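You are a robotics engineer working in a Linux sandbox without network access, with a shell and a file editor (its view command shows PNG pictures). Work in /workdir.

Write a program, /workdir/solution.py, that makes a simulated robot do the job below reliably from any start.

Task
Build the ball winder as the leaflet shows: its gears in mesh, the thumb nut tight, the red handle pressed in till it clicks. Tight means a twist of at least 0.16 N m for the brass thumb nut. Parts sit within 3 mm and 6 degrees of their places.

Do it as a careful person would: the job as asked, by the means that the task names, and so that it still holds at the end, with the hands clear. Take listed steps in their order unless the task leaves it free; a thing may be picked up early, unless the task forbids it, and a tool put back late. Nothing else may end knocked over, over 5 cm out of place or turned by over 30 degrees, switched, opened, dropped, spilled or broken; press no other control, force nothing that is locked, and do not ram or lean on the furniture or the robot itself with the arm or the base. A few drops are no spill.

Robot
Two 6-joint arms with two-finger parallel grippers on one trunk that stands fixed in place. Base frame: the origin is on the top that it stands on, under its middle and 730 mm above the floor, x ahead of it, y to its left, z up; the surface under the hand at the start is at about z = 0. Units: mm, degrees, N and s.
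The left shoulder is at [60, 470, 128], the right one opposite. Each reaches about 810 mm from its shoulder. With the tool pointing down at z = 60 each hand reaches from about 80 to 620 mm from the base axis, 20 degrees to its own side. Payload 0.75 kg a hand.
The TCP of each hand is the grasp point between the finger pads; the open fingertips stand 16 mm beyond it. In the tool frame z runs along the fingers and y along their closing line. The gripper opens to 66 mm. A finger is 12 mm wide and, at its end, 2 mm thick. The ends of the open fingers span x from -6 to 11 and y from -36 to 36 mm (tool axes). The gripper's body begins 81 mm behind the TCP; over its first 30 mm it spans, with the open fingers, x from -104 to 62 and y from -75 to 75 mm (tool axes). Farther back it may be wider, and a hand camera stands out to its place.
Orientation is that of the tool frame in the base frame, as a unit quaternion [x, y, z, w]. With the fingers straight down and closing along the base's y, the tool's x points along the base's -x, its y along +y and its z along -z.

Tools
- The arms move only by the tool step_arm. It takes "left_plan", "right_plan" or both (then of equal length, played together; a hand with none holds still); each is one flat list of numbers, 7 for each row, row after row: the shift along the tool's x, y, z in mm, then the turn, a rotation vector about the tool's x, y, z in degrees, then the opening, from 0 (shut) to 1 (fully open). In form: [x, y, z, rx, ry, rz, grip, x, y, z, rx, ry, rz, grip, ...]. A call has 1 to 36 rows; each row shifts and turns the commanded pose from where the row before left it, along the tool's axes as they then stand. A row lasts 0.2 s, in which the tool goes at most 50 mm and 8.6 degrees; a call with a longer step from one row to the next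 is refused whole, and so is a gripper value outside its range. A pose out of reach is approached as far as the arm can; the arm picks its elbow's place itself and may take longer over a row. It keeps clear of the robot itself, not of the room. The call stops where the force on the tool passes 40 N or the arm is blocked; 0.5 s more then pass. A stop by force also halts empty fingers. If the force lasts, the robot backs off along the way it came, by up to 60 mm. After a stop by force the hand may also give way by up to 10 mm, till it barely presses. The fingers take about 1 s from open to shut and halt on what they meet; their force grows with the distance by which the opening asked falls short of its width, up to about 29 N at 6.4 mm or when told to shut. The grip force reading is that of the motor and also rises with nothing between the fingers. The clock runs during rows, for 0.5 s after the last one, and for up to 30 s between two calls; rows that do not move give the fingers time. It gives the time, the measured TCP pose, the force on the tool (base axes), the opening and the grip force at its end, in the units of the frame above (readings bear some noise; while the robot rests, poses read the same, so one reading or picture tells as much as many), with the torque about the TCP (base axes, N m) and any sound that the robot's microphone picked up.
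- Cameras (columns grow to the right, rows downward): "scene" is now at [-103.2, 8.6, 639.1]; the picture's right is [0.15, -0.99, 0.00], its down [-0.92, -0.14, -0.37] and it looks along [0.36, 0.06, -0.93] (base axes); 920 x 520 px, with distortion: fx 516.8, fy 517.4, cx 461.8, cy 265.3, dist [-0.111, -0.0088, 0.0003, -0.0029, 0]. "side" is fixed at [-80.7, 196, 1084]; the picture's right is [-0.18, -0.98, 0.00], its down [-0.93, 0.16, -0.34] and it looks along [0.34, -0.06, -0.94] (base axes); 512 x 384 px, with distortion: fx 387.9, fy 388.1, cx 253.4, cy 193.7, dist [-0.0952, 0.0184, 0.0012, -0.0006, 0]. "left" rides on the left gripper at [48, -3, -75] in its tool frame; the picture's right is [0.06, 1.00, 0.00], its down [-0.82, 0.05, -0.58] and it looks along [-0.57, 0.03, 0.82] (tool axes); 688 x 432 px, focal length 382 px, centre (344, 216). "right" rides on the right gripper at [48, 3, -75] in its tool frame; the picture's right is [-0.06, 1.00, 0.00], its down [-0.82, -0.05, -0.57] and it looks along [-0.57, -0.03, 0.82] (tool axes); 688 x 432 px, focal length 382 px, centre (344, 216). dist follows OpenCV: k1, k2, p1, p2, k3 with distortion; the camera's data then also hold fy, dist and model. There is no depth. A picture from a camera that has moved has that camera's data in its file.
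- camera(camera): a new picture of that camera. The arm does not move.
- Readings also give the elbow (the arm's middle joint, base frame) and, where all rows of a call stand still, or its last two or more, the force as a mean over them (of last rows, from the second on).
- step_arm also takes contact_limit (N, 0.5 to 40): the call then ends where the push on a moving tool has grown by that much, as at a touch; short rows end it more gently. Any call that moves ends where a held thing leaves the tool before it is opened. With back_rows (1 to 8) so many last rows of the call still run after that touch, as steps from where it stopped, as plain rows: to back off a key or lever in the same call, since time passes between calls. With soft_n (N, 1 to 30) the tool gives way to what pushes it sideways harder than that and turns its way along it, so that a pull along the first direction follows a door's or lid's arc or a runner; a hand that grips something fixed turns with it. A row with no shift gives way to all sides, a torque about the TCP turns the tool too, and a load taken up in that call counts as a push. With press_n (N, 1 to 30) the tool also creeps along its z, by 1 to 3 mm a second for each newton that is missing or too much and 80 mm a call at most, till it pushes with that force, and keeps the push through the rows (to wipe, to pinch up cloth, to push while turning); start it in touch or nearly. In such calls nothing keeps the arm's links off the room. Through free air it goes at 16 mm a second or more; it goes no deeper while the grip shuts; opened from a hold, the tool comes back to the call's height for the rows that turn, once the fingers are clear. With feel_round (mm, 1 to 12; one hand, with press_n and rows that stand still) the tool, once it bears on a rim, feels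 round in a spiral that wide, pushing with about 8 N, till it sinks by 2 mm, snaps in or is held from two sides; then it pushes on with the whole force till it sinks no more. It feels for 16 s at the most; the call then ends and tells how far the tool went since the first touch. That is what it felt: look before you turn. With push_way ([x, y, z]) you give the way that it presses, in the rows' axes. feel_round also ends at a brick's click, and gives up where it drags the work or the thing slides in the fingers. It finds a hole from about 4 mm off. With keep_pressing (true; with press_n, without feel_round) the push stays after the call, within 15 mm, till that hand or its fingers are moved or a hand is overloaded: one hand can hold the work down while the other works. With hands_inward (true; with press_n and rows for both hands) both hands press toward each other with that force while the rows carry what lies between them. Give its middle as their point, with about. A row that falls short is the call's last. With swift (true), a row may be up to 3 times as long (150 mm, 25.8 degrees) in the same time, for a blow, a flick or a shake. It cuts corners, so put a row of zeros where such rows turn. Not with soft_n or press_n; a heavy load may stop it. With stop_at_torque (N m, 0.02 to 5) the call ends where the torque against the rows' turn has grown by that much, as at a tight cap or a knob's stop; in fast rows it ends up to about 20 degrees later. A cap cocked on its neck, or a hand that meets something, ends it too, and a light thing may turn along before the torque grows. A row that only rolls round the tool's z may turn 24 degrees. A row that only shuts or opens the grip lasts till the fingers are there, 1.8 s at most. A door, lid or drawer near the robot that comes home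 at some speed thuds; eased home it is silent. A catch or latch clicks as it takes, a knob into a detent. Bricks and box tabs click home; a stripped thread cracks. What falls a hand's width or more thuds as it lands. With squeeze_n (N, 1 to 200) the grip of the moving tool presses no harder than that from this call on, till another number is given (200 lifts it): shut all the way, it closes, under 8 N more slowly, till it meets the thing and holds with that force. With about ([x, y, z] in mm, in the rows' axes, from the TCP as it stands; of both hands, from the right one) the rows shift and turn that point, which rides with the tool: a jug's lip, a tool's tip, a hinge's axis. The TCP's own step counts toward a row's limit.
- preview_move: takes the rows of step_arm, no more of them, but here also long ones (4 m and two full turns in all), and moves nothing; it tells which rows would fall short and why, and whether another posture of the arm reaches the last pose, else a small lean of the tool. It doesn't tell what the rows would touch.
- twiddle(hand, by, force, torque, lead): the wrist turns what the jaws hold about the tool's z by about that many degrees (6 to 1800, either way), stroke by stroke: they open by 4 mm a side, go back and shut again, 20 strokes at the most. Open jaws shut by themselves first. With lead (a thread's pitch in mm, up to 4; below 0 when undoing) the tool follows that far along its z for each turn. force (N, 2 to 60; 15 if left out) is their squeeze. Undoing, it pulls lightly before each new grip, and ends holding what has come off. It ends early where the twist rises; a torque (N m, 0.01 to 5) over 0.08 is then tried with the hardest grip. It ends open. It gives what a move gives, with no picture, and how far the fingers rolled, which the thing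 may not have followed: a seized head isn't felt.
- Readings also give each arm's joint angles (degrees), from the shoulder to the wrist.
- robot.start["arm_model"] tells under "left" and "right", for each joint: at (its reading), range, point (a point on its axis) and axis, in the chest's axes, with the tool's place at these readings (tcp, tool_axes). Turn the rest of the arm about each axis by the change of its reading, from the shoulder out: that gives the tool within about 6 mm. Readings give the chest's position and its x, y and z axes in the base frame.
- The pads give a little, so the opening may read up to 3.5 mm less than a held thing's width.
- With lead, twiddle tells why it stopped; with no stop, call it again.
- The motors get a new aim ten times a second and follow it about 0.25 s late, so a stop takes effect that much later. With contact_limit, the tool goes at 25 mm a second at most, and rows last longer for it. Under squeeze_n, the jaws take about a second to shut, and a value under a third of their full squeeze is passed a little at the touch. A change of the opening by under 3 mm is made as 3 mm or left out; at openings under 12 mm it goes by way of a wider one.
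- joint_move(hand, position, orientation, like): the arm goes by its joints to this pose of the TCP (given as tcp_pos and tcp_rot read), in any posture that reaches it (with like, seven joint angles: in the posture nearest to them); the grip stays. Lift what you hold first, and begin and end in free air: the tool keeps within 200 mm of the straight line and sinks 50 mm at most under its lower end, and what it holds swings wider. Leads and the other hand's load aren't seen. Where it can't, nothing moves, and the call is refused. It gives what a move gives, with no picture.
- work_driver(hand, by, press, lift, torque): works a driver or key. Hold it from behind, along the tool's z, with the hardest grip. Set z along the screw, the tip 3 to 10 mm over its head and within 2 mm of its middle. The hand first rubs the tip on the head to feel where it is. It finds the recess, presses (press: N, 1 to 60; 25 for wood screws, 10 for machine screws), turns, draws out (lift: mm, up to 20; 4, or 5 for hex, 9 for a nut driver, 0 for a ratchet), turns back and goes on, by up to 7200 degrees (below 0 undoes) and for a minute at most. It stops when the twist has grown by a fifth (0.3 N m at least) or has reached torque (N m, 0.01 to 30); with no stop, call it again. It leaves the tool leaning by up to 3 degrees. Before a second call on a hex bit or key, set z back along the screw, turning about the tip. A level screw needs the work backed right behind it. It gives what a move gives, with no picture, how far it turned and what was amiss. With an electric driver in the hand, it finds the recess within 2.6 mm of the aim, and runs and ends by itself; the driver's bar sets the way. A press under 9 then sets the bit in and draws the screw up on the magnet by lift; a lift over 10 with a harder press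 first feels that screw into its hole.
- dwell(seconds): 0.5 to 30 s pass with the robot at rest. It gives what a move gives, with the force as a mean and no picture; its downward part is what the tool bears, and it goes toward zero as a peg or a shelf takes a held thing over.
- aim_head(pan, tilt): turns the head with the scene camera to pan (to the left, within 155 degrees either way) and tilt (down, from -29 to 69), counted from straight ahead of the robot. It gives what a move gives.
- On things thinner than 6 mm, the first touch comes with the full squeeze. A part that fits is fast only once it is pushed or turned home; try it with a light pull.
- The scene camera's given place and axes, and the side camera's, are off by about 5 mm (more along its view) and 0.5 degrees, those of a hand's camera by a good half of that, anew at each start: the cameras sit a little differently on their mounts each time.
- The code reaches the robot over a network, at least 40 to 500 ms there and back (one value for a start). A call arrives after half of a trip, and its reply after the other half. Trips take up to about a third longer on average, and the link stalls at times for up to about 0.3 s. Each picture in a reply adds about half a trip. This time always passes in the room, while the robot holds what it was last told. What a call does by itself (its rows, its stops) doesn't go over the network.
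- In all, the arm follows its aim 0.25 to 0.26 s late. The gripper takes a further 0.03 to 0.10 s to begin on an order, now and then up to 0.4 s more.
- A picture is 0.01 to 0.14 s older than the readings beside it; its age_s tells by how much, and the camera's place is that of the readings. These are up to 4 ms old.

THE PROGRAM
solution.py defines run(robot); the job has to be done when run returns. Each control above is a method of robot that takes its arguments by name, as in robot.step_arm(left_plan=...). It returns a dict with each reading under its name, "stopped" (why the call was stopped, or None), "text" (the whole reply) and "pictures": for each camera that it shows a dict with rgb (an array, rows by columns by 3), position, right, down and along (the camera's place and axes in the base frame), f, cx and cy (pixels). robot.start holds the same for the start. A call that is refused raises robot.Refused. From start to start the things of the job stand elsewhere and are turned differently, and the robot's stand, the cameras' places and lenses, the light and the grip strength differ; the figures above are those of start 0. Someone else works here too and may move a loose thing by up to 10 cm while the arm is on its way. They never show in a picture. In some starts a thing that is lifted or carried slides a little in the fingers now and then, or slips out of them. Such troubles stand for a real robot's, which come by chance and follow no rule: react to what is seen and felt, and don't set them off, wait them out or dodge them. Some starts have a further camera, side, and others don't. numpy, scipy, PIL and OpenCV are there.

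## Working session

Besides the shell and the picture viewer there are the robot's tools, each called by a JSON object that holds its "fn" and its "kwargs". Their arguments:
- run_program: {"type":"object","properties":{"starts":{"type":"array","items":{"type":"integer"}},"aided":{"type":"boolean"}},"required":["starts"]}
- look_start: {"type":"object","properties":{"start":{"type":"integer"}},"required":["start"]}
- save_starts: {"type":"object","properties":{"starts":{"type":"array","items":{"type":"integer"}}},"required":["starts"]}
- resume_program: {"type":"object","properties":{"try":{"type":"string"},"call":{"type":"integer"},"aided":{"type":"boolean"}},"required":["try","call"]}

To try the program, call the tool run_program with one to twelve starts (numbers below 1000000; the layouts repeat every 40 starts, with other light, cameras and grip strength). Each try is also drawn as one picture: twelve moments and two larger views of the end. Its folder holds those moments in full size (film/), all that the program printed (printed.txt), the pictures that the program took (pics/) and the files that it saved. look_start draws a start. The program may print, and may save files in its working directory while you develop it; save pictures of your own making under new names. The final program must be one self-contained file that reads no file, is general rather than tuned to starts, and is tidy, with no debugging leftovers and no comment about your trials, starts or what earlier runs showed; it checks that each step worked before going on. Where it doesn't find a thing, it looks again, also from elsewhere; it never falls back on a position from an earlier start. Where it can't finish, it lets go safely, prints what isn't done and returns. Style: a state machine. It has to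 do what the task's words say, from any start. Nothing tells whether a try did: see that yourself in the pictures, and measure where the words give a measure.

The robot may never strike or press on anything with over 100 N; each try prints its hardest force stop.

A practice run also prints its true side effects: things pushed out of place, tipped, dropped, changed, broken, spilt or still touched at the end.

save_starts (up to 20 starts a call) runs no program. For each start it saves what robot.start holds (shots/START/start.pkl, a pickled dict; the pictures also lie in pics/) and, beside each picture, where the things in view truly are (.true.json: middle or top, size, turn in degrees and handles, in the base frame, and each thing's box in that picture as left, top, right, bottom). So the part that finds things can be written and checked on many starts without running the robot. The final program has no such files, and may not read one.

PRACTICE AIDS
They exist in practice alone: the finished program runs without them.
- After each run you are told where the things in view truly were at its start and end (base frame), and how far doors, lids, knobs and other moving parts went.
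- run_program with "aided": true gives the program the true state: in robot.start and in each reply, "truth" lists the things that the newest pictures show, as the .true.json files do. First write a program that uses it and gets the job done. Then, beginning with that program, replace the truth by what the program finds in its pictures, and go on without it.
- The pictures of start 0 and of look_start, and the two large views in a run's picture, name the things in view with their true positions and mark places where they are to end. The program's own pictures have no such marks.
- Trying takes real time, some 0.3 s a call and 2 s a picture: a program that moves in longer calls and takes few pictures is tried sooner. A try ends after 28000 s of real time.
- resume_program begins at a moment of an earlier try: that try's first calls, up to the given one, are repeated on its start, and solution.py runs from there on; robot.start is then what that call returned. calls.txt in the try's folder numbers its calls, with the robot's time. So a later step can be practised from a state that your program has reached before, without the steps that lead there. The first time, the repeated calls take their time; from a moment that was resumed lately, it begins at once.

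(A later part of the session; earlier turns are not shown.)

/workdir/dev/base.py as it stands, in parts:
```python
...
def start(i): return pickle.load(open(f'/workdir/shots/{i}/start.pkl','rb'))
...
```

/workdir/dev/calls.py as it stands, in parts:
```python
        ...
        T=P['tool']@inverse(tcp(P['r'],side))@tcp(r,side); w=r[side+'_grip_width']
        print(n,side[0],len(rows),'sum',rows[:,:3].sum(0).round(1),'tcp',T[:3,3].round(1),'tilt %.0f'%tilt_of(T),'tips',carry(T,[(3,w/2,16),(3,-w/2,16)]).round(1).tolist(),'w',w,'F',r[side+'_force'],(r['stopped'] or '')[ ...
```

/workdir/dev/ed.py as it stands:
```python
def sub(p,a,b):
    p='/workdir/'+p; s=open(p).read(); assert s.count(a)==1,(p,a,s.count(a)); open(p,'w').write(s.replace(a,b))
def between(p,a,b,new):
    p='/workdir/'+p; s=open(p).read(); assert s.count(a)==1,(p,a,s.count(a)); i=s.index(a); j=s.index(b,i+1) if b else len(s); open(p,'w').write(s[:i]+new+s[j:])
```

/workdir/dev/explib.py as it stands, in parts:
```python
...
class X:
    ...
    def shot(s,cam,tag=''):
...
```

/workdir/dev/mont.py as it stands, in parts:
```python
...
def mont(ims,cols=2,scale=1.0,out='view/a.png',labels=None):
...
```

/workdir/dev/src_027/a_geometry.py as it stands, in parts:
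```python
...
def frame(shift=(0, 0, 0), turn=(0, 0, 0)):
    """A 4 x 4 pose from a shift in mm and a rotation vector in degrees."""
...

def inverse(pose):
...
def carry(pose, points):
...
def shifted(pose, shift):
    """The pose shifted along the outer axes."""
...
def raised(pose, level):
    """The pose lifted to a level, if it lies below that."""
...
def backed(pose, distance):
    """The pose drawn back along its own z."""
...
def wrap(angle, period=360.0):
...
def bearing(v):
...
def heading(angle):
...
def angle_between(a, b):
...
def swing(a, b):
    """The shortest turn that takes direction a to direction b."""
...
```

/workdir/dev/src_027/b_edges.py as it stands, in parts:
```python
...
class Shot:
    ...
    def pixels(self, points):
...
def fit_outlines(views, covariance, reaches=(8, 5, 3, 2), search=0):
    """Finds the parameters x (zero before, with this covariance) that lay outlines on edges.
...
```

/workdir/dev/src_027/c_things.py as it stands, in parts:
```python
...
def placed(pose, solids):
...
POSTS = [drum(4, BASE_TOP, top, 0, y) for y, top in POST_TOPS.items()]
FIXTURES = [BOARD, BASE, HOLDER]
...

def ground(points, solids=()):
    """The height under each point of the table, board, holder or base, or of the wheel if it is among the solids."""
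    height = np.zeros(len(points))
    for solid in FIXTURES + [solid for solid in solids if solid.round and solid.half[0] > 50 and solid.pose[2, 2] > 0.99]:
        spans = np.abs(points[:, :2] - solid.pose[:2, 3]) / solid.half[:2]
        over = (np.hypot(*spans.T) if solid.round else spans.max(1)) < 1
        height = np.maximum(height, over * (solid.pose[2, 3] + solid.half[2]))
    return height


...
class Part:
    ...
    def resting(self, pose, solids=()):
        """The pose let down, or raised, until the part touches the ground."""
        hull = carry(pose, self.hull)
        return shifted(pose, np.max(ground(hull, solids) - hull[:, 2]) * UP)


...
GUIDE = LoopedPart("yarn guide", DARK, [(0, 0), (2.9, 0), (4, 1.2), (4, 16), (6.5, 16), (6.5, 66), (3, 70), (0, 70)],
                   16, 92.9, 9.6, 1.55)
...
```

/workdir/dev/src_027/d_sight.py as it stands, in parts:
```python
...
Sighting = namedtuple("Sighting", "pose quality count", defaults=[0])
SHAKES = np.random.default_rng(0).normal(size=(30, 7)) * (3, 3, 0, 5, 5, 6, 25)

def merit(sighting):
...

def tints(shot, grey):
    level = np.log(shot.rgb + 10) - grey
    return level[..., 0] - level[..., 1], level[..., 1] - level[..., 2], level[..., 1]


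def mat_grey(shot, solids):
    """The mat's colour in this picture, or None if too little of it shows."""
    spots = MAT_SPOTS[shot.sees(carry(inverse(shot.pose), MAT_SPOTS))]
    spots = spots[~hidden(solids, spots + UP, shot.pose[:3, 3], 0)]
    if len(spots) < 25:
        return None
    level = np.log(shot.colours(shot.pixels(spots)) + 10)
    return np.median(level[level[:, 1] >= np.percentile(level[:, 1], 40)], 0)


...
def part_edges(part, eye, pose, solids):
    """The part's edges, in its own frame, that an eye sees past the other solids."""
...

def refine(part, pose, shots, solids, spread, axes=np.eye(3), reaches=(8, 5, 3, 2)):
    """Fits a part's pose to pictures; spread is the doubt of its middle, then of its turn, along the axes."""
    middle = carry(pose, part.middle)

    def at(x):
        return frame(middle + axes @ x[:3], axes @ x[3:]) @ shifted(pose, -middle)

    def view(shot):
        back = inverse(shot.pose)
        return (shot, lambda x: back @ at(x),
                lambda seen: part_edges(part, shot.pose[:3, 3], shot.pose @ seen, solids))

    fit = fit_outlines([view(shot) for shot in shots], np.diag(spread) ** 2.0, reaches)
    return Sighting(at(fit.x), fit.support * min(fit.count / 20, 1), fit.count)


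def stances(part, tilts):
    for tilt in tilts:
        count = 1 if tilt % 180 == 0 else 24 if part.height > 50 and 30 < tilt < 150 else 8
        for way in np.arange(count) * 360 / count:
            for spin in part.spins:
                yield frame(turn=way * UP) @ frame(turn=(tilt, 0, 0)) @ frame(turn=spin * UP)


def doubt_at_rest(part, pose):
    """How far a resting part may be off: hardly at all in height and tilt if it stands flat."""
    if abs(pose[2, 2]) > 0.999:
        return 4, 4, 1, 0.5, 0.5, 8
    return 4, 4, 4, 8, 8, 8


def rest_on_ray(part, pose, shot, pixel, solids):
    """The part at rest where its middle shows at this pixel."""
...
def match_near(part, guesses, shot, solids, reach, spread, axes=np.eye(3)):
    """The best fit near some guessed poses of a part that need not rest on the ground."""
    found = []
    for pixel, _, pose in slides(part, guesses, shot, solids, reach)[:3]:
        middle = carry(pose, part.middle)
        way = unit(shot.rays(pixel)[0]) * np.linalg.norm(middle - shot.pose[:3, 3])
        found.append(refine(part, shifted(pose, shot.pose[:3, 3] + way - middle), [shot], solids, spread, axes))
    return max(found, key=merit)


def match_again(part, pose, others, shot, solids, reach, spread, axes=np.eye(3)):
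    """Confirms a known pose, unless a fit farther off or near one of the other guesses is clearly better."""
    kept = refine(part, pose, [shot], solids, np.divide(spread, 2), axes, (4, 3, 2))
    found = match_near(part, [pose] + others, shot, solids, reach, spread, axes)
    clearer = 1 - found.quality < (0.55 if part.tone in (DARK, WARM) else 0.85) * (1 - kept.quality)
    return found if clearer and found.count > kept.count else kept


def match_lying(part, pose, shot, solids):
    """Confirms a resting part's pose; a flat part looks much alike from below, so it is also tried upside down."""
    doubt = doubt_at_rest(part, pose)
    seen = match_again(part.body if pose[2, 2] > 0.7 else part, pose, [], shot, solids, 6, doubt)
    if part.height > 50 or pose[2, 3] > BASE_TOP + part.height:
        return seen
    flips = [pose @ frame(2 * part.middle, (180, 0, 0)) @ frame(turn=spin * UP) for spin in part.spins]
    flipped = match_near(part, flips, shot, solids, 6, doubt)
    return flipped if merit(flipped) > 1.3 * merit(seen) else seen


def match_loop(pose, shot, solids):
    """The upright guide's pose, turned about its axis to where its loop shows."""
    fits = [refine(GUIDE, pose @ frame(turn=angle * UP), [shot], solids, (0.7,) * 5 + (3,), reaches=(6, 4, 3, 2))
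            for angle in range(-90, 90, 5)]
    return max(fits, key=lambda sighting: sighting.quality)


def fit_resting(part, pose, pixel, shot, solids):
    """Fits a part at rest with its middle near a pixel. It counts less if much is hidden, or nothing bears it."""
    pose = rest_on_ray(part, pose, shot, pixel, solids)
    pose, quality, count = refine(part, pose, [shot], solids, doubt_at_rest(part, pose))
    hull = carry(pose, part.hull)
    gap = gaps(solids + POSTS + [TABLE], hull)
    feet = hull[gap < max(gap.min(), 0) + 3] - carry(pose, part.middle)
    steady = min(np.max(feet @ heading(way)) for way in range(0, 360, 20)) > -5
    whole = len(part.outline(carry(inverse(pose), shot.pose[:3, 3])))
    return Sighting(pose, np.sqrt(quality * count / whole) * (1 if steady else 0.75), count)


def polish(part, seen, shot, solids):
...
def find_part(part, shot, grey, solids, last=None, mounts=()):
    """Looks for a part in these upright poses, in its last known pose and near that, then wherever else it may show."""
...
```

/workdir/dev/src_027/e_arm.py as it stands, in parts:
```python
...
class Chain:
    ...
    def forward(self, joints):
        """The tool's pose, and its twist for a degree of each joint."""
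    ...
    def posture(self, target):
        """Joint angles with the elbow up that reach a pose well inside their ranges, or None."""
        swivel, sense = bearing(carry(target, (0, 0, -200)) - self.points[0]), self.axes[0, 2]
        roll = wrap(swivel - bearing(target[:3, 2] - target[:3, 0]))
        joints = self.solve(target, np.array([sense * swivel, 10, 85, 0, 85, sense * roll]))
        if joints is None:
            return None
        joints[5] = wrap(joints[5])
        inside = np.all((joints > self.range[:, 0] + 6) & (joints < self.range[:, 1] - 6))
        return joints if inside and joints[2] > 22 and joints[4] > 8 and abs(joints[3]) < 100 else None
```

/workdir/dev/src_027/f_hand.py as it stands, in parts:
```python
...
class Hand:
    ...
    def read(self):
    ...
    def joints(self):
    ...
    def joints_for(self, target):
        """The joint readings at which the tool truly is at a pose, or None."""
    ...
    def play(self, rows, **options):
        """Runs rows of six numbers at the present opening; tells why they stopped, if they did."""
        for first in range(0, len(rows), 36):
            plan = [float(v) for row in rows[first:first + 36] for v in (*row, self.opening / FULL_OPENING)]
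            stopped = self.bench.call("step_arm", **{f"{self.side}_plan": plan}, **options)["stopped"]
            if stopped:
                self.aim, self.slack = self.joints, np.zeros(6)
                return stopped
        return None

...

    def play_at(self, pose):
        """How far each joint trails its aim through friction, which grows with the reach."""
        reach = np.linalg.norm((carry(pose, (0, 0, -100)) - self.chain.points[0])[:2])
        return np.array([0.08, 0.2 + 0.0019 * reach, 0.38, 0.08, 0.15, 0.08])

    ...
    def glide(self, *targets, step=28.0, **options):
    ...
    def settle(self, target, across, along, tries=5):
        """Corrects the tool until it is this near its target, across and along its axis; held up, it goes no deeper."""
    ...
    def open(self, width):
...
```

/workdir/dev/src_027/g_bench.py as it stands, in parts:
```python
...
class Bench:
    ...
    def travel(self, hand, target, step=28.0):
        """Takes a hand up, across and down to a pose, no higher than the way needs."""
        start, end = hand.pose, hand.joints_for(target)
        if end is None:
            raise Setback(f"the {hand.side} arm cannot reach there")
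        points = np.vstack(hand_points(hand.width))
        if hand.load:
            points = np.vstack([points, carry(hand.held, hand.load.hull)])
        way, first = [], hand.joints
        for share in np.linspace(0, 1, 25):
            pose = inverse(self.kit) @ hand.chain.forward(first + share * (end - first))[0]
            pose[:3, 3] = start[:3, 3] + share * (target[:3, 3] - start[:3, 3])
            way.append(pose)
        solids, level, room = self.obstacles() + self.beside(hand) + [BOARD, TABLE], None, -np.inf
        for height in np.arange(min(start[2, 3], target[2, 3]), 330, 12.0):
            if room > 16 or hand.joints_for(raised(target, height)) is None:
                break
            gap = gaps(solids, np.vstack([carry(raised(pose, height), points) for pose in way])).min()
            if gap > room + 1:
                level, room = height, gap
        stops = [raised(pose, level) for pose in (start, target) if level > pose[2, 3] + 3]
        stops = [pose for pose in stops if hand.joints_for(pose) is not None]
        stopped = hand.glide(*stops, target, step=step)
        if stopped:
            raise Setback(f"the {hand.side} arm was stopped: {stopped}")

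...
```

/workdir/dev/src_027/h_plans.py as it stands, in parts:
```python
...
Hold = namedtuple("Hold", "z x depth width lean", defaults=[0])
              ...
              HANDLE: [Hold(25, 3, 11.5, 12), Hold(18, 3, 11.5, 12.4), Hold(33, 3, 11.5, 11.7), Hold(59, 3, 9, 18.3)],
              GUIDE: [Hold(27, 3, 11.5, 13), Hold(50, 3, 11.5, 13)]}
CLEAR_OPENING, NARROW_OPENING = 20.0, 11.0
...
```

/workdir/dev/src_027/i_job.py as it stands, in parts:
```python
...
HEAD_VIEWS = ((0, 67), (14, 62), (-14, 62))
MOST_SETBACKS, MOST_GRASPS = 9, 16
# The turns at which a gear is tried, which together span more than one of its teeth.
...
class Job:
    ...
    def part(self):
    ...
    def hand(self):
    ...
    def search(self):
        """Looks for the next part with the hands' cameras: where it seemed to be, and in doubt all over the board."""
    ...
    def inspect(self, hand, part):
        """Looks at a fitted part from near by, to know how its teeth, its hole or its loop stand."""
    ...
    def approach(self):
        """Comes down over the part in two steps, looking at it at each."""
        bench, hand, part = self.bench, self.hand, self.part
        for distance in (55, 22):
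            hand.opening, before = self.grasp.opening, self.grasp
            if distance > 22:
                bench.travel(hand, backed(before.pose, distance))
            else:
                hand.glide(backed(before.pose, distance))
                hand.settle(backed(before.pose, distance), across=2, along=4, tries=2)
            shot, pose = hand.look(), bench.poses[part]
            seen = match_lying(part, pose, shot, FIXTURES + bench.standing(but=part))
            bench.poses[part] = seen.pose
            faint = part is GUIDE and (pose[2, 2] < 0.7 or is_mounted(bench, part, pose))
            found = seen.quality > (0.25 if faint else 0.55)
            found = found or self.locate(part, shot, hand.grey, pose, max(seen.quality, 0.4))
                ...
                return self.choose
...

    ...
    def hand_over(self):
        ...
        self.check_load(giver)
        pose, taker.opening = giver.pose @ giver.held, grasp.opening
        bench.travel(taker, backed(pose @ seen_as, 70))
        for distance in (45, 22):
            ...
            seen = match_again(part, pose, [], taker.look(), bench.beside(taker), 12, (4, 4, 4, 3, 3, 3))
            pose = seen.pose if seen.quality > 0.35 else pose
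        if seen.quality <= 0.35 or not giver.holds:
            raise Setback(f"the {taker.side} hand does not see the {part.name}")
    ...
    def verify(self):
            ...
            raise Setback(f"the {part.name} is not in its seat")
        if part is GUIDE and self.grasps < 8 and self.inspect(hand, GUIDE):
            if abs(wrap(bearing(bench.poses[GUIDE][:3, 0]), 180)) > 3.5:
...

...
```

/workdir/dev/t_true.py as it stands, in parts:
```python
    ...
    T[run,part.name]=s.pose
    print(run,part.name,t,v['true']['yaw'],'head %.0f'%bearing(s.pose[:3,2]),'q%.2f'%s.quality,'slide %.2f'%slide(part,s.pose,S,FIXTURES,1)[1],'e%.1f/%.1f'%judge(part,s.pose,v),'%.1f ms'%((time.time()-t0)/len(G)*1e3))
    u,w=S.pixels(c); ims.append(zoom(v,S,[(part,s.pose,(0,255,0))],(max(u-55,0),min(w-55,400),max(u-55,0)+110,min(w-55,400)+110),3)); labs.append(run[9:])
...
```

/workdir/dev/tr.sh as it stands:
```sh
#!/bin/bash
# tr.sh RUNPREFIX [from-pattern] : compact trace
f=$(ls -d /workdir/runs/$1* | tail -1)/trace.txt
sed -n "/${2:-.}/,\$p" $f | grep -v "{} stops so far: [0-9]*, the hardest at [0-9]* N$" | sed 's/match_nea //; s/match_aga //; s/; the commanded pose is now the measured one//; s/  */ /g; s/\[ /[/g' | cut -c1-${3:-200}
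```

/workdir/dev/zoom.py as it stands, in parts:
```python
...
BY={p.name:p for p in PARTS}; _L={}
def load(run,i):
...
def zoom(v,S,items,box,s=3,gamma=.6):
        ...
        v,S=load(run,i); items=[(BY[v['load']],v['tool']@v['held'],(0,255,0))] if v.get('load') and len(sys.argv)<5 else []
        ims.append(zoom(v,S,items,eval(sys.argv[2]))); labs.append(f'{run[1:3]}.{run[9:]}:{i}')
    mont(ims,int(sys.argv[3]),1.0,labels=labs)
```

```bash
cd /workdir; cat > /tmp/e.py <<'P'
exec(open('/workdir/dev/ed.py').read())
sub('src/c_things.py',"def ground(points, solids=()):","def ground(points, solids=(), brink=0.0):")
sub('src/c_things.py',"spans = np.abs(points[:, :2] - solid.pose[:2, 3]) / solid.half[:2]","spans = np.abs(points[:, :2] - solid.pose[:2, 3]) / (solid.half[:2] - brink)")
sub('src/c_things.py','''        """The pose let down, or raised, until the part touches the ground."""
        hull = carry(pose, self.hull)
        return shifted(pose, np.max(ground(hull, solids) - hull[:, 2]) * UP)''','''        """The pose let down, or raised, until the part touches the ground; the brink of a step does not bear it."""
        hull = carry(pose, self.hull)
        return shifted(pose, np.max(ground(hull, solids, 5) - hull[:, 2]) * UP)''')
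sub('src/e_arm.py',"inside and joints[2] > 22 and","inside and 22 < joints[2] < 149 and")
between('src/g_bench.py',"        stops = [raised(pose, level) for pose in (start, target)","        if stopped:","""        up, over = raised(start, level), raised(target, level)
        climbs = level > start[2, 3] + 3 and hand.joints_for(up) is not None
        hand.catch_up()
        stopped = hand.glide(*[up] * int(climbs), over, step=step) or hand.glide(over, target, step=step)
""")
sub('src/f_hand.py','''    def play_at(self, pose):''','''    def catch_up(self):
        """In free air: takes the aim back to the arm, if that could not follow it."""
        if np.linalg.norm((self.chain.forward(self.aim - self.slack)[0] - self.read)[:3, 3]) > 15:
            self.aim = self.joints + self.slack

    def play_at(self, pose):''')
sub('src/i_job.py',"""                hand.glide(backed(before.pose, distance))
                hand.settle(backed(before""","""                hand.glide(backed(before.pose, 55), backed(before.pose, distance), step=14)
                hand.settle(backed(before""")
sub('src/i_job.py',"MOST_SETBACKS, MOST_GRASPS = 9, 16","MOST_SETBACKS, MOST_GRASPS = 13, 24")
sub('src/d_sight.py',"""SHAKES = np.random""","""
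# Shifts, turns and spins from which a fit is begun again.
SHAKES = np.random""")
P
python3 /tmp/e.py
cat > /tmp/a.py <<'P'
import sys; sys.argv=sys.argv[:1]
exec(open('/workdir/dev/zoom.py').read())
import re
for d in sorted(glob.glob('/workdir/runs/02[57]*/log.pkl')):
    run=d.split('/')[-2]; L=open(d[:-7]+'trace.txt').read().split('\n')
    for k,l in enumerate(L):
        if 'match_loo' in l:
            i=int(re.search(r'pic (\d+)',L[k-1]).group(1)); _L[run]=pickle.load(open(d,'rb'))['pics']; v,S=load(run,i)
            sol=FIXTURES+POSTS+[s for n,T in v['poses'].items() if n!='yarn guide' for s in placed(T,BY[n].solids)]
            pose=frame(SEATS[GUIDE].place)
            fits=[refine(GUIDE, pose @ frame(turn=angle * UP), [S], sol, (0.7,) * 5 + (3,), reaches=(6, 4, 3, 2)) for angle in range(-90,90,5)]
            a=max(fits,key=lambda s:s.quality); b=max(fits,key=merit)
            print(run,i,'q: %.2f %.1f'%(a.quality,bearing(a.pose[:3,0])),' m: %.2f %.1f'%(b.quality,bearing(b.pose[:3,0])))
    _L.clear()
P
python3 /tmp/a.py
```

```text
025_start88 70 q: 0.67 0.2  m: 0.67 0.2
027_start0 90 q: 0.70 -11.5  m: 0.70 -11.5
027_start0 94 q: 0.64 75.7  m: 0.64 75.7
027_start0 98 q: 0.62 1.6  m: 0.62 1.6
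027_start1 90 q: 0.66 10.0  m: 0.66 10.0
027_start1 94 q: 0.74 0.6  m: 0.74 0.6
027_start10 101 q: 0.74 15.9  m: 0.74 15.9
027_start10 105 q: 0.74 0.1  m: 0.74 0.1
027_start100 93 q: 0.69 0.5  m: 0.69 0.5
027_start103 94 q: 0.77 2.2  m: 0.77 2.2
027_start15 98 q: 0.70 -0.1  m: 0.70 -0.1
027_start17 88 q: 0.70 46.2  m: 0.70 46.2
027_start17 92 q: 0.73 -0.4  m: 0.73 -0.4
027_start2 79 q: 0.74 0.4  m: 0.74 0.4
027_start3 101 q: 0.69 0.2  m: 0.69 0.2
027_start4 91 q: 0.68 14.7  m: 0.68 14.7
027_start4 95 q: 0.74 0.4  m: 0.74 0.4
027_start7 83 q: 0.74 1.5  m: 0.74 1.5
```

```bash
cd /workdir; dev/tr.sh 027_start0 "pic 89 " 130 | grep -v glide | head -32; python3 dev/show.py 027_start0 "[90,91,92,93,94,98]" 3 0.7
```

```text
 [359] pic 89 l d=0.5/0.1 at [6.4 119.4 126.3] w 32.9
 yarn guide q0.63 [1.7 120.4 21.2] tilt 0.6 yaw 0.3
 [362] pic 90 l d=1.0/0.1 at [19.4 122.2 124.3] w 32.9
 match_loo yarn guide q0.69 [-0.2 119.7 21.4] tilt 0.6 yaw -11.5
== choose [362] t=868.6 real=1444 yarn guide left
== approach [362] t=868.6 real=1444 yarn guide left
 [364] pic 91 l d=0.2/0.1 at [-10.5 124.1 137.3] w 32.9
 match_lyi yarn guide q0.64 [-0.6 119.8 21.4] tilt 0.6 yaw -11.5
 [366] settle 1x [0.5 1.2 0.6] F [0.4, -8.9, -3.2]
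 [367] pic 92 l d=0.4/0.0 at [-4.3 123. 104.5] w 32.9
 match_lyi yarn guide q0.68 [-0.5 119.9 21.3] tilt 0.6 yaw -11.4
== take [367] t=875.8 real=1451 yarn guide left
 [369] settle 0x [0.3 -0.7 -1.3] F [0.1, -3.0, 5.0]
== press [370] t=880.6 real=1454 yarn guide left
 [372] push (10, 8) {'push_way': [0.21019406555416836, 0.005249010348800077, 0.9776455915597266]} tcp [1.7 118.6 84.2] tilt 12.6 F
 [373] push (1, 6) {} tcp [1.7 119.3 83.9] tilt 12.6 F [-1.2, 6.2, 5.4] T [0.04, 0.02, 0.01]
== release [373] t=886.3 real=1465 yarn guide left
== verify [375] t=891.0 real=1471 yarn guide left
 [376] pic 93 l d=0.1/0.0 at [-8.8 118.3 127.1] w 33.1
 yarn guide q0.52 [1.8 119.9 21.5] tilt 0.6 yaw -0.0
 [378] pic 94 l d=0.2/0.0 at [17.3 119.7 125. ] w 33.1
 match_loo yarn guide q0.64 [-0.6 119.8 21.3] tilt 0.3 yaw 75.7
== choose [378] t=894.6 real=1476 yarn guide left
== approach [378] t=894.6 real=1476 yarn guide left
 [380] pic 95 l d=0.9/0.2 at [3.1 131.8 136.7] w 33.1
 match_lyi yarn guide q0.59 [-0.8 120.1 21.3] tilt 0.3 yaw 75.8
 [382] settle 1x [0.3 -1.3 1.4] F [-4.4, 10.1, 0.1]
 [383] pic 96 l d=0.8/0.2 at [-0.6 124.1 104.3] w 33.1
 match_lyi yarn guide q0.54 [-0.8 120.2 21.4] tilt 0.3 yaw 76.0
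== take [383] t=905.3 real=1484 yarn guide left
 [385] settle 0x [0.6 0.3 0.9] F [0.8, -2.6, 5.2]
== press [386] t=909.9 real=1488 yarn guide left
```

View /workdir/view/a.png

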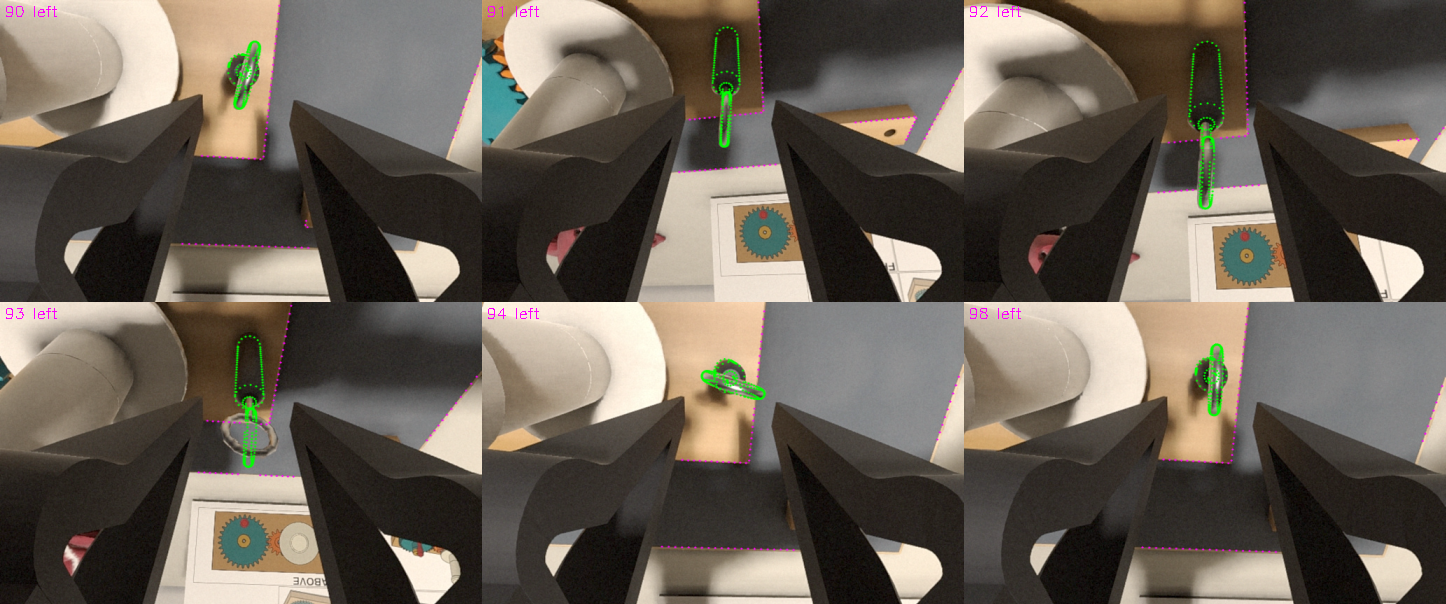

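```bash
cd /workdir; cat > /tmp/e.py <<'P'
exec(open('/workdir/dev/ed.py').read())
between('src/d_sight.py','def match_lying(','def fit_resting(','''def match_loop(pose, shot, solids):
    """The guide's pose, turned about its axis to where its loop shows."""
    return max((refine(GUIDE, pose @ frame(turn=angle * UP), shot, solids, (0.7,) * 5 + (3,), reaches=(6, 4, 3, 2))
                for angle in range(0, 180, 5)), key=merit)


def match_lying(part, pose, shot, solids):
    """Confirms a resting part's pose; a flat part looks much alike from below, so it is also tried upside down."""
    doubt, upright = doubt_at_rest(pose), pose[2, 2] > 0.7
    seen = match_again(part.body if upright else part, pose, [], shot, solids, 6, doubt)
    if part is GUIDE and not upright:
        return clearer(seen, match_loop(seen.pose, shot, solids))
    if part.height > 50 or pose[2, 3] > BASE_TOP + part.height:
        return seen
    flips = [pose @ frame(2 * part.middle, (180, 0, 0)) @ frame(turn=spin * UP) for spin in part.spins]
    return clearer(seen, match_near(part, flips, shot, solids, 6, doubt))


''')
sub('src/d_sight.py','''def tints(shot, grey):''','''def clearer(first, second):
    """The first sighting, unless the second is clearly better."""
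    return second if merit(second) > 1.3 * merit(first) else first


def tints(shot, grey):''')
s=open('/workdir/src/d_sight.py').read()
s=s.replace("doubt_at_rest(part, pose)","doubt_at_rest(pose)").replace("[shot], solids","shot, solids")
s=s.replace("""    clearer = 1 - found.quality <""","""    better = 1 - found.quality <""").replace("return found if clearer and","return found if better and")
open('/workdir/src/d_sight.py','w').write(s)
between('src/d_sight.py','def refine(','def stances(','''def refine(part, pose, shot, solids, spread, axes=np.eye(3), reaches=(8, 5, 3, 2)):
    """Fits a part's pose to a picture; spread is the doubt of its middle, then of its turn, along the axes."""
    middle, back = carry(pose, part.middle), inverse(shot.pose)

    def at(x):
        return frame(middle + axes @ x[:3], axes @ x[3:]) @ shifted(pose, -middle)

    view = (shot, lambda x: back @ at(x), lambda seen: part_edges(part, shot.pose[:3, 3], shot.pose @ seen, solids))
    fit = fit_outlines([view], np.diag(spread) ** 2.0, reaches)
    return Sighting(at(fit.x), fit.support * min(fit.count / 20, 1), fit.count)


''')
sub('src/i_job.py',"if part is GUIDE and self.grasps < 8 and self.inspect(hand, GUIDE):","if part is GUIDE and self.inspect(hand, GUIDE):")
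P
python3 /tmp/e.py; grep -n "\[shot\]\|refine(" src/*.py
cat > /tmp/a.py <<'P'
import sys; sys.argv=sys.argv[:1]
exec(open('/workdir/dev/zoom.py').read())
run='027_start6'
def rep(tag,s): print(tag,'q%.2f n%.0f'%(s.quality,s.count),s.pose[:3,3].round(1),'tilt %.0f'%angle_between(s.pose[:3,2],UP),'head %.0f'%bearing(s.pose[:3,2]),'spin %.0f'%np.degrees(np.arcsin(s.pose[2,0])))
last=None
for i in (83,84,85,86,87,88,89,90,91,92,93,94,95,96,97):
    v,S=load(run,i); sol=FIXTURES+[s for n,T in v['poses'].items() if n!='yarn guide' for s in placed(T,BY[n].solids)]
    g=mat_grey(S,sol); grey=g if g is not None else grey
    s=find_part(GUIDE,S,grey,sol,None if v['cam']=='scene' else last); rep(f'{i} {v["cam"]}',s)
    if v['cam']=='scene': last=s.pose
P
python3 /tmp/a.py
```

```text
src/d_sight.py:125:def refine(part, pose, shot, solids, spread, axes=np.eye(3), reaches=(8, 5, 3, 2)):
src/d_sight.py:184:        found.append(refine(part, shifted(pose, shot.pose[:3, 3] + way - middle), shot, solids, spread, axes))
src/d_sight.py:190:    kept = refine(part, pose, shot, solids, np.divide(spread, 2), axes, (4, 3, 2))
src/d_sight.py:198:    return max((refine(GUIDE, pose @ frame(turn=angle * UP), shot, solids, (0.7,) * 5 + (3,), reaches=(6, 4, 3, 2))
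src/d_sight.py:217:    pose, quality, count = refine(part, pose, shot, solids, doubt_at_rest(pose))
83 scene q0.70 n0 [ 86.2 205.   16.2] tilt 85 head -143 spin 22
84 left q0.50 n0 [209.  217.8  11.8] tilt 98 head -73 spin -37
85 left q0.82 n0 [ 86.2 206.5  21.5] tilt 92 head -142 spin 56
86 left q0.66 n0 [ 85.9 206.1  17.9] tilt 90 head -142 spin 23
87 left q0.64 n0 [ 85.5 205.8  18.9] tilt 92 head -142 spin 54
88 scene q0.69 n0 [ 87.1 205.5  15.3] tilt 89 head -144 spin 45
89 left q0.47 n0 [ 90.8 147.6   7.5] tilt 71 head 100 spin 59
90 left q0.57 n0 [ 85.6 205.2  24.3] tilt 97 head -143 spin 11
91 left q0.50 n0 [206.1 211.4  14. ] tilt 98 head 82 spin 37
92 left q0.44 n0 [ 88.9 207.6  10.2] tilt 81 head -143 spin 33
93 scene q0.68 n0 [ 84.8 203.2  18.7] tilt 90 head -144 spin -81
94 left q0.47 n0 [ 91.8 195.8  35.9] tilt 96 head -151 spin -47
95 left q0.79 n0 [ 86.4 206.   22.3] tilt 93 head -142 spin -57
96 left q0.51 n0 [ 84.4 203.4  15.8] tilt 93 head -143 spin -81
97 left q0.42 n0 [ 90.3 201.3  29.1] tilt 97 head -143 spin -67
```

```bash
cd /workdir; cat > /tmp/e.py <<'P'
exec(open('/workdir/dev/ed.py').read())
sub('src/d_sight.py','''def match_lying(''','''def match_fallen(pose, shot, solids):
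    """The fallen guide's pose. Its height shows poorly, so it is taken to lie flat unless it clearly leans."""
    level = swing(pose[:3, 2], heading(bearing(pose[:3, 2])) + 0.02 * UP) @ pose
    flat = rest_on_ray(GUIDE, level, shot, shot.pixels(carry(pose, GUIDE.middle)), solids)
    flat = match_again(GUIDE, flat, [], shot, solids, 4, (3, 3, 0.5, 0.5, 0.5, 4)).pose
    return clearer(match_loop(flat, shot, solids), match_loop(pose, shot, solids))


def match_lying(''')
sub('src/d_sight.py',"return clearer(seen, match_loop(seen.pose, shot, solids))","return match_fallen(seen.pose, shot, solids)")
P
python3 /tmp/e.py
cat > dev/t_lying.py <<'P'
# match_lying on every logged approach of a lying guide, from the pose that the program had then
import sys; sys.argv=sys.argv[:1]
exec(open('/workdir/dev/zoom.py').read())
import re
def rep(T,q): return 'q%.2f z27=%.1f t%.0f s%.0f'%(q,carry(T,27*UP)[2],angle_between(T[:3,2],UP),wrap(bearing((T[2,1],T[2,0])),180))
ims=[];labs=[]
for d in sorted(glob.glob('/workdir/runs/027*/log.pkl')):
    run=d.split('/')[-2]; L=open(d[:-7]+'trace.txt').read().split('\n')
    for k,l in enumerate(L):
        if 'match_lyi yarn' in l and float(l.split('tilt')[1].split()[0])>45:
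            i=int(re.search(r'pic (\d+)',L[k-1]).group(1))
            if run not in _L: _L[run]=pickle.load(open(d,'rb'))['pics']
            v,S=load(run,i); sol=FIXTURES+[s for n,T in v['poses'].items() if n!='yarn guide' for s in placed(T,BY[n].solids)]
            s=match_lying(GUIDE,v['poses']['yarn guide'],S,sol); n,T,q=v['fits'][0]
            print(run[9:],i,'was',rep(T,q),'| now',rep(s.pose,s.quality),'ground',ground(carry(s.pose,[27*UP]))[0])
            ims.append(zoom(v,S,[(GUIDE,s.pose,(0,255,0))],(250,0,470,432),1)); labs.append(f'{run[9:]}:{i}')
    _L.clear()
mont(ims[1::2],9,1.0,labels=labs[1::2])
P
python3 dev/t_lying.py
```

```text
0 75 was q0.64 z27=19.0 t86 s-4 | now q0.65 z27=19.6 t86 s26 ground 9.0
0 76 was q0.59 z27=19.4 t88 s-4 | now q0.54 z27=15.8 t89 s-84 ground 9.0
0 81 was q0.53 z27=19.2 t94 s-6 | now q0.61 z27=15.6 t89 s14 ground 9.0
0 82 was q0.51 z27=20.2 t95 s-6 | now q0.61 z27=15.6 t89 s4 ground 9.0
1 75 was q0.54 z27=17.9 t90 s-11 | now q0.59 z27=15.7 t89 s-86 ground 9.0
1 76 was q0.57 z27=17.4 t90 s-9 | now q0.55 z27=15.9 t89 s37 ground 9.0
1 81 was q0.80 z27=16.1 t89 s7 | now q0.79 z27=15.7 t89 s17 ground 9.0
1 82 was q0.91 z27=16.0 t89 s7 | now q0.91 z27=15.7 t89 s17 ground 9.0
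10 86 was q0.42 z27=18.6 t91 s2 | now q0.44 z27=15.8 t89 s37 ground 9.0
10 87 was q0.42 z27=18.5 t90 s2 | now q0.51 z27=15.7 t89 s37 ground 9.0
10 92 was q0.55 z27=18.9 t94 s4 | now q0.62 z27=15.5 t90 s24 ground 9.0
10 93 was q0.55 z27=19.9 t95 s0 | now q0.63 z27=15.9 t89 s-5 ground 9.0
17 73 was q0.62 z27=17.6 t72 s-5 | now q0.68 z27=17.0 t72 s0 ground 9.0
17 74 was q0.56 z27=19.3 t73 s-6 | now q0.57 z27=19.3 t73 s-7 ground 9.0
17 79 was q0.55 z27=19.8 t95 s-7 | now q0.62 z27=15.9 t89 s14 ground 9.0
17 80 was q0.51 z27=20.6 t95 s-8 | now q0.61 z27=15.8 t89 s12 ground 9.0
4 76 was q0.62 z27=13.7 t92 s-6 | now q0.62 z27=15.4 t89 s29 ground 9.0
4 77 was q0.71 z27=14.6 t92 s-6 | now q0.70 z27=15.8 t89 s29 ground 9.0
4 82 was q0.36 z27=14.7 t94 s88 | now q0.55 z27=18.1 t89 s-20 ground 9.0
4 83 was q0.47 z27=14.7 t94 s83 | now q0.61 z27=15.5 t94 s9 ground 9.0
6 86 was q0.24 z27=35.9 t68 s-85 | now q0.54 z27=17.8 t90 s37 ground 9.0
6 87 was q0.50 z27=30.6 t98 s42 | now q0.56 z27=16.0 t89 s28 ground 9.0
6 91 was q0.46 z27=23.2 t83 s71 | now q0.77 z27=31.6 t83 s-79 ground 9.0
6 92 was q0.68 z27=26.3 t79 s71 | now q0.65 z27=26.3 t78 s81 ground 9.0
6 96 was q0.28 z27=26.4 t77 s83 | now q0.51 z27=17.6 t89 s23 ground 9.0
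6 97 was q0.30 z27=25.8 t75 s83 | now q0.51 z27=17.5 t89 s57 ground 9.0
6 102 was q0.41 z27=19.1 t91 s24 | now q0.40 z27=16.0 t89 s54 ground 9.0
6 103 was q0.50 z27=17.0 t93 s24 | now q0.53 z27=15.5 t89 s4 ground 9.0
6 107 was q0.56 z27=17.0 t93 s-8 | now q0.63 z27=15.9 t89 s7 ground 9.0
6 108 was q0.57 z27=16.3 t93 s-8 | now q0.58 z27=16.0 t89 s2 ground 9.0
6 121 was q0.58 z27=17.9 t90 s-42 | now q0.64 z27=16.0 t89 s13 ground 9.0
6 122 was q0.55 z27=17.3 t90 s-41 | now q0.63 z27=15.9 t89 s4 ground 9.0
6 141 was q0.53 z27=18.5 t94 s7 | now q0.61 z27=15.5 t90 s22 ground 9.0
6 142 was q0.51 z27=20.6 t95 s8 | now q0.62 z27=15.8 t89 s3 ground 9.0
```

View /workdir/view/a.png

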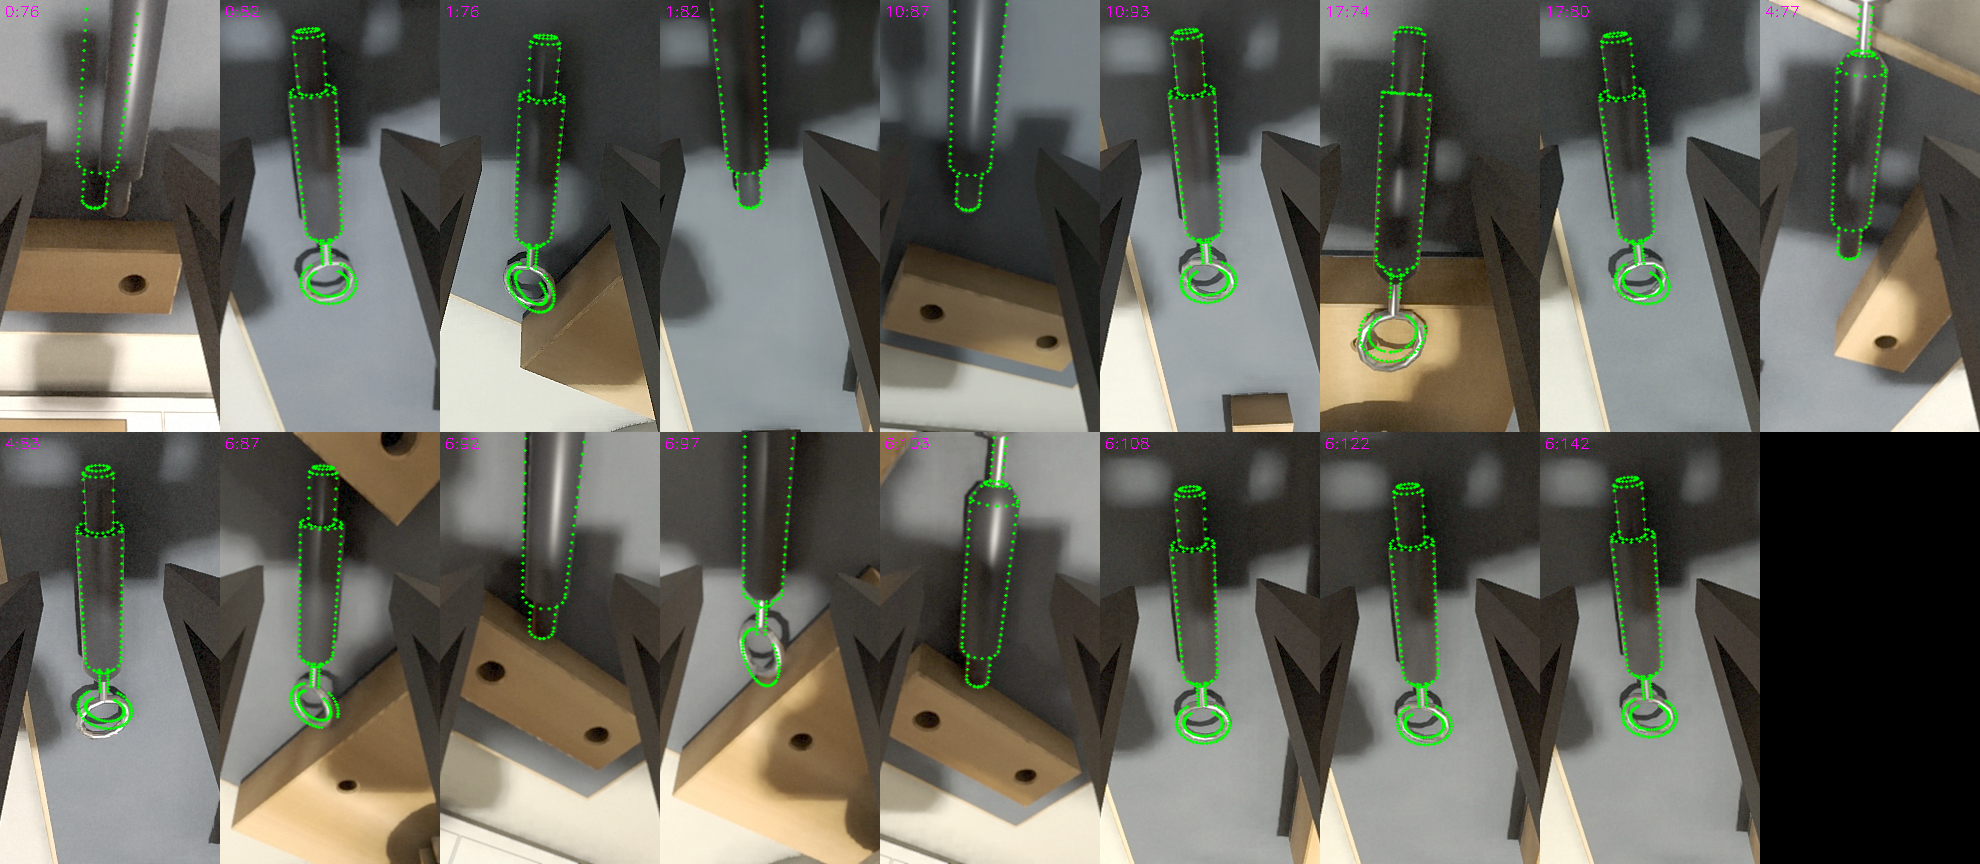

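```bash
cd /workdir; cat > /tmp/e.py <<'P'
exec(open('/workdir/dev/ed.py').read())
between('src/d_sight.py','def match_loop(','def match_lying(','''def match_loop(pose, shot, solids, span=90):
    """The guide's pose, turned about its axis, within so many degrees, to where its loop shows."""
    return max((refine(GUIDE, pose @ frame(turn=angle * UP), shot, solids, (0.7,) * 5 + (3,), reaches=(6, 4, 3, 2))
                for angle in range(-span, span + 1, 5)), key=merit)


def match_fallen(pose, shot, solids):
    """The guide's fit near a pose if it lies flat on the ground."""
    level = frame(turn=(bearing(pose[:3, 2]) + 90) * UP) @ frame(turn=(90, 0, 0))
    flat = rest_on_ray(GUIDE, level, shot, shot.pixels(carry(pose, GUIDE.middle)), solids)
    return match_loop(match_again(GUIDE, flat, [], shot, solids, 4, (3, 3, 0.5, 0.5, 0.5, 4)).pose, shot, solids, 35)


''')
sub('src/d_sight.py',"return match_fallen(seen.pose, shot, solids)","return clearer(match_fallen(seen.pose, shot, solids), seen)")
sub('src/i_job.py',"""        pose, taker.opening = giver.pose @ giver.held, grasp.opening
""","""        pose, taker.opening, least = giver.pose @ giver.held, grasp.opening, 0.15 if part is GUIDE else 0.35
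""")
sub('src/i_job.py',"""            pose = seen.pose if seen.quality > 0.35 else pose
        if seen.quality <= 0.35 or""","""            pose = seen.pose if seen.quality > least else pose
        if seen.quality <= least or""")
sub('src/h_plans.py',"GUIDE: [Hold(27, 3, 11.5, 13),","GUIDE: [Hold(30, 3, 11.5, 13),")
P
python3 /tmp/e.py; python3 dev/t_lying.py | awk '{printf "%s:%s %s %s %s %s | ", $1,$2,$9,$10,$11,$12} END{print ""}'; dev/tr.sh 027_start3 "== screw \[230" 150 | grep -v "roll\|settle\|stopped in" | head -50
```

```text
0:75 now q0.61 z27=15.4 t90 | 0:76 now q0.54 z27=15.5 t90 | 0:81 now q0.60 z27=15.5 t90 | 0:82 now q0.60 z27=15.6 t90 | 1:75 now q0.56 z27=16.0 t89 | 1:76 now q0.58 z27=15.8 t90 | 1:81 now q0.80 z27=15.4 t90 | 1:82 now q0.92 z27=15.5 t90 | 10:86 now q0.41 z27=15.6 t90 | 10:87 now q0.45 z27=15.6 t90 | 10:92 now q0.60 z27=15.5 t90 | 10:93 now q0.59 z27=15.6 t90 | 17:73 now q0.52 z27=38.9 t89 | 17:74 now q0.57 z27=19.2 t73 | 17:79 now q0.58 z27=15.9 t89 | 17:80 now q0.60 z27=15.6 t90 | 4:76 now q0.63 z27=15.2 t90 | 4:77 now q0.71 z27=15.2 t90 | 4:82 now q0.60 z27=15.5 t90 | 4:83 now q0.64 z27=15.7 t90 | 6:86 now q0.39 z27=15.7 t90 | 6:87 now q0.55 z27=16.1 t89 | 6:91 now q0.65 z27=15.6 t90 | 6:92 now q0.65 z27=26.0 t79 | 6:96 now q0.46 z27=15.6 t90 | 6:97 now q0.56 z27=14.9 t91 | 6:102 now q0.40 z27=15.5 t90 | 6:103 now q0.53 z27=15.4 t90 | 6:107 now q0.61 z27=15.2 t91 | 6:108 now q0.58 z27=15.2 t91 | 6:121 now q0.63 z27=15.5 t90 | 6:122 now q0.62 z27=15.5 t91 | 6:141 now q0.60 z27=15.4 t91 | 6:142 now q0.62 z27=15.1 t91 | 
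== screw [230] t=499.8 real=966 thumb nut right
 [234] pic 61 r d=1.3/0.2 at [-0.6 -75.9 91.7] w 38.2
 thumb nut q0.60 [0.1 -74.6 75.8] tilt 0.2 yaw -20.0
 [244] pic 62 r LOOSE d=0.0/0.0 at [-1.2 -76. 95.2] w 38.9
 thumb nut q0.68 [-1.6 -76.9 73.9] tilt 0.2 yaw -20.0
 [259] pic 63 r LOOSE d=0.0/0.0 at [-1.2 -76.8 90.6] w 38.2
 thumb nut q0.50 [-2.1 -77.7 73.5] tilt 0.6 yaw -20.0
 [267] pic 64 r LOOSE d=0.0/0.0 at [1.4 -80.2 91.5] w 38.5
 thumb nut q0.12 [0. -74.7 74.3] tilt 0.0 yaw -20.0
 SETBACK the thumb nut does not show on its post
== recover [267] t=583.4 real=1085 thumb nut right
== survey [269] t=587.5 real=1087 thumb nut right
 [272] pic 65 overview True [-2.2 -3.9 -0.8]
 find_part thumb nut q0.86 [-0.4 -74.7 73.3] tilt 0.1 yaw -0.0
 find_part handle q0.89 [33.6 355.4 7.2] tilt 88.3 yaw 61.8
 find_part yarn guide q0.92 [104.1 250.4 11. ] tilt 0.4 yaw 0.3
== search [272] t=597.9 real=1097 thumb nut right
 [274] pic 66 r d=0.5/0.3 at [11.8 -89. 169.2] w 65.5
 find_part thumb nut q0.38 [-0.4 -74. 71.3] tilt 0.2 yaw 0.0
 [276] pic 67 r d=0.6/0.2 at [-8.4 -75.5 131.5] w 65.5
 find_part thumb nut q0.90 [0.4 -74.6 70.4] tilt 0.4 yaw 0.0
== choose [276] t=620.1 real=1125 thumb nut right
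== approach [276] t=620.1 real=1126 thumb nut right
 [278] pic 68 r d=0.1/0.1 at [-0.3 -74.7 141.9] w 46.6
 match_lyi thumb nut q0.66 [0. -74. 70.5] tilt 0.4 yaw -0.0
 [280] pic 69 r d=0.2/0.1 at [-0.2 -74.3 115.8] w 46.6
 match_lyi thumb nut q0.60 [0.1 -73.7 70.6] tilt 0.4 yaw -0.0
== take [280] t=627.0 real=1133 thumb nut right
== screw [286] t=634.8 real=1140 thumb nut right
 [290] pic 70 r LOOSE d=0.0/0.0 at [-1.5 -74.1 88.4] w 38.2
 thumb nut q0.16 [-0. -74.6 70.8] tilt 0.0 yaw -0.0
 SETBACK the thumb nut does not show on its post
== recover [290] t=646.9 real=1162 thumb nut right
== survey [292] t=650.5 real=1164 thumb nut right
 [294] pic 71 overview True [-2.2 -3.7 -0.8]
 find_part thumb nut q0.90 [-0.4 -74.6 72.9] tilt 0.1 yaw 0.0
 find_part handle q0.90 [33.7 355.3 7. ] tilt 88.0 yaw 61.9
 find_part yarn guide q0.90 [104.2 250.3 10.8] tilt 0.5 yaw 0.3
== search [294] t=658.0 real=1171 thumb nut right
 [296] pic 72 r d=0.3/0.1 at [-9.3 -84.8 135.6] w 66.0
 find_part thumb nut q0.67 [-0.4 -75.3 72.5] tilt 0.2 yaw 0.0
== choose [296] t=663.4 real=1187 thumb nut right
== approach [296] t=663.4 real=1188 thumb nut right
 [298] pic 73 r d=0.1/0.0 at [-1.5 -75.4 146.4] w 46.9
 match_lyi thumb nut q0.66 [-0.6 -75.4 72.6] tilt 0.2 yaw -0.0
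 [300] pic 74 r d=0.1/0.0 at [-0.1 -75.3 115. ] w 46.9
 match_lyi thumb nut q0.72 [-0.7 -75. 72.8] tilt 0.2 yaw -0.1
== take [300] t=673.6 real=1196 thumb nut right
== screw [303] t=678.3 real=1200 thumb nut right
 [307] pic 75 r LOOSE d=0.0/0.0 at [-2.1 -74.9 91.6] w 38.2
```

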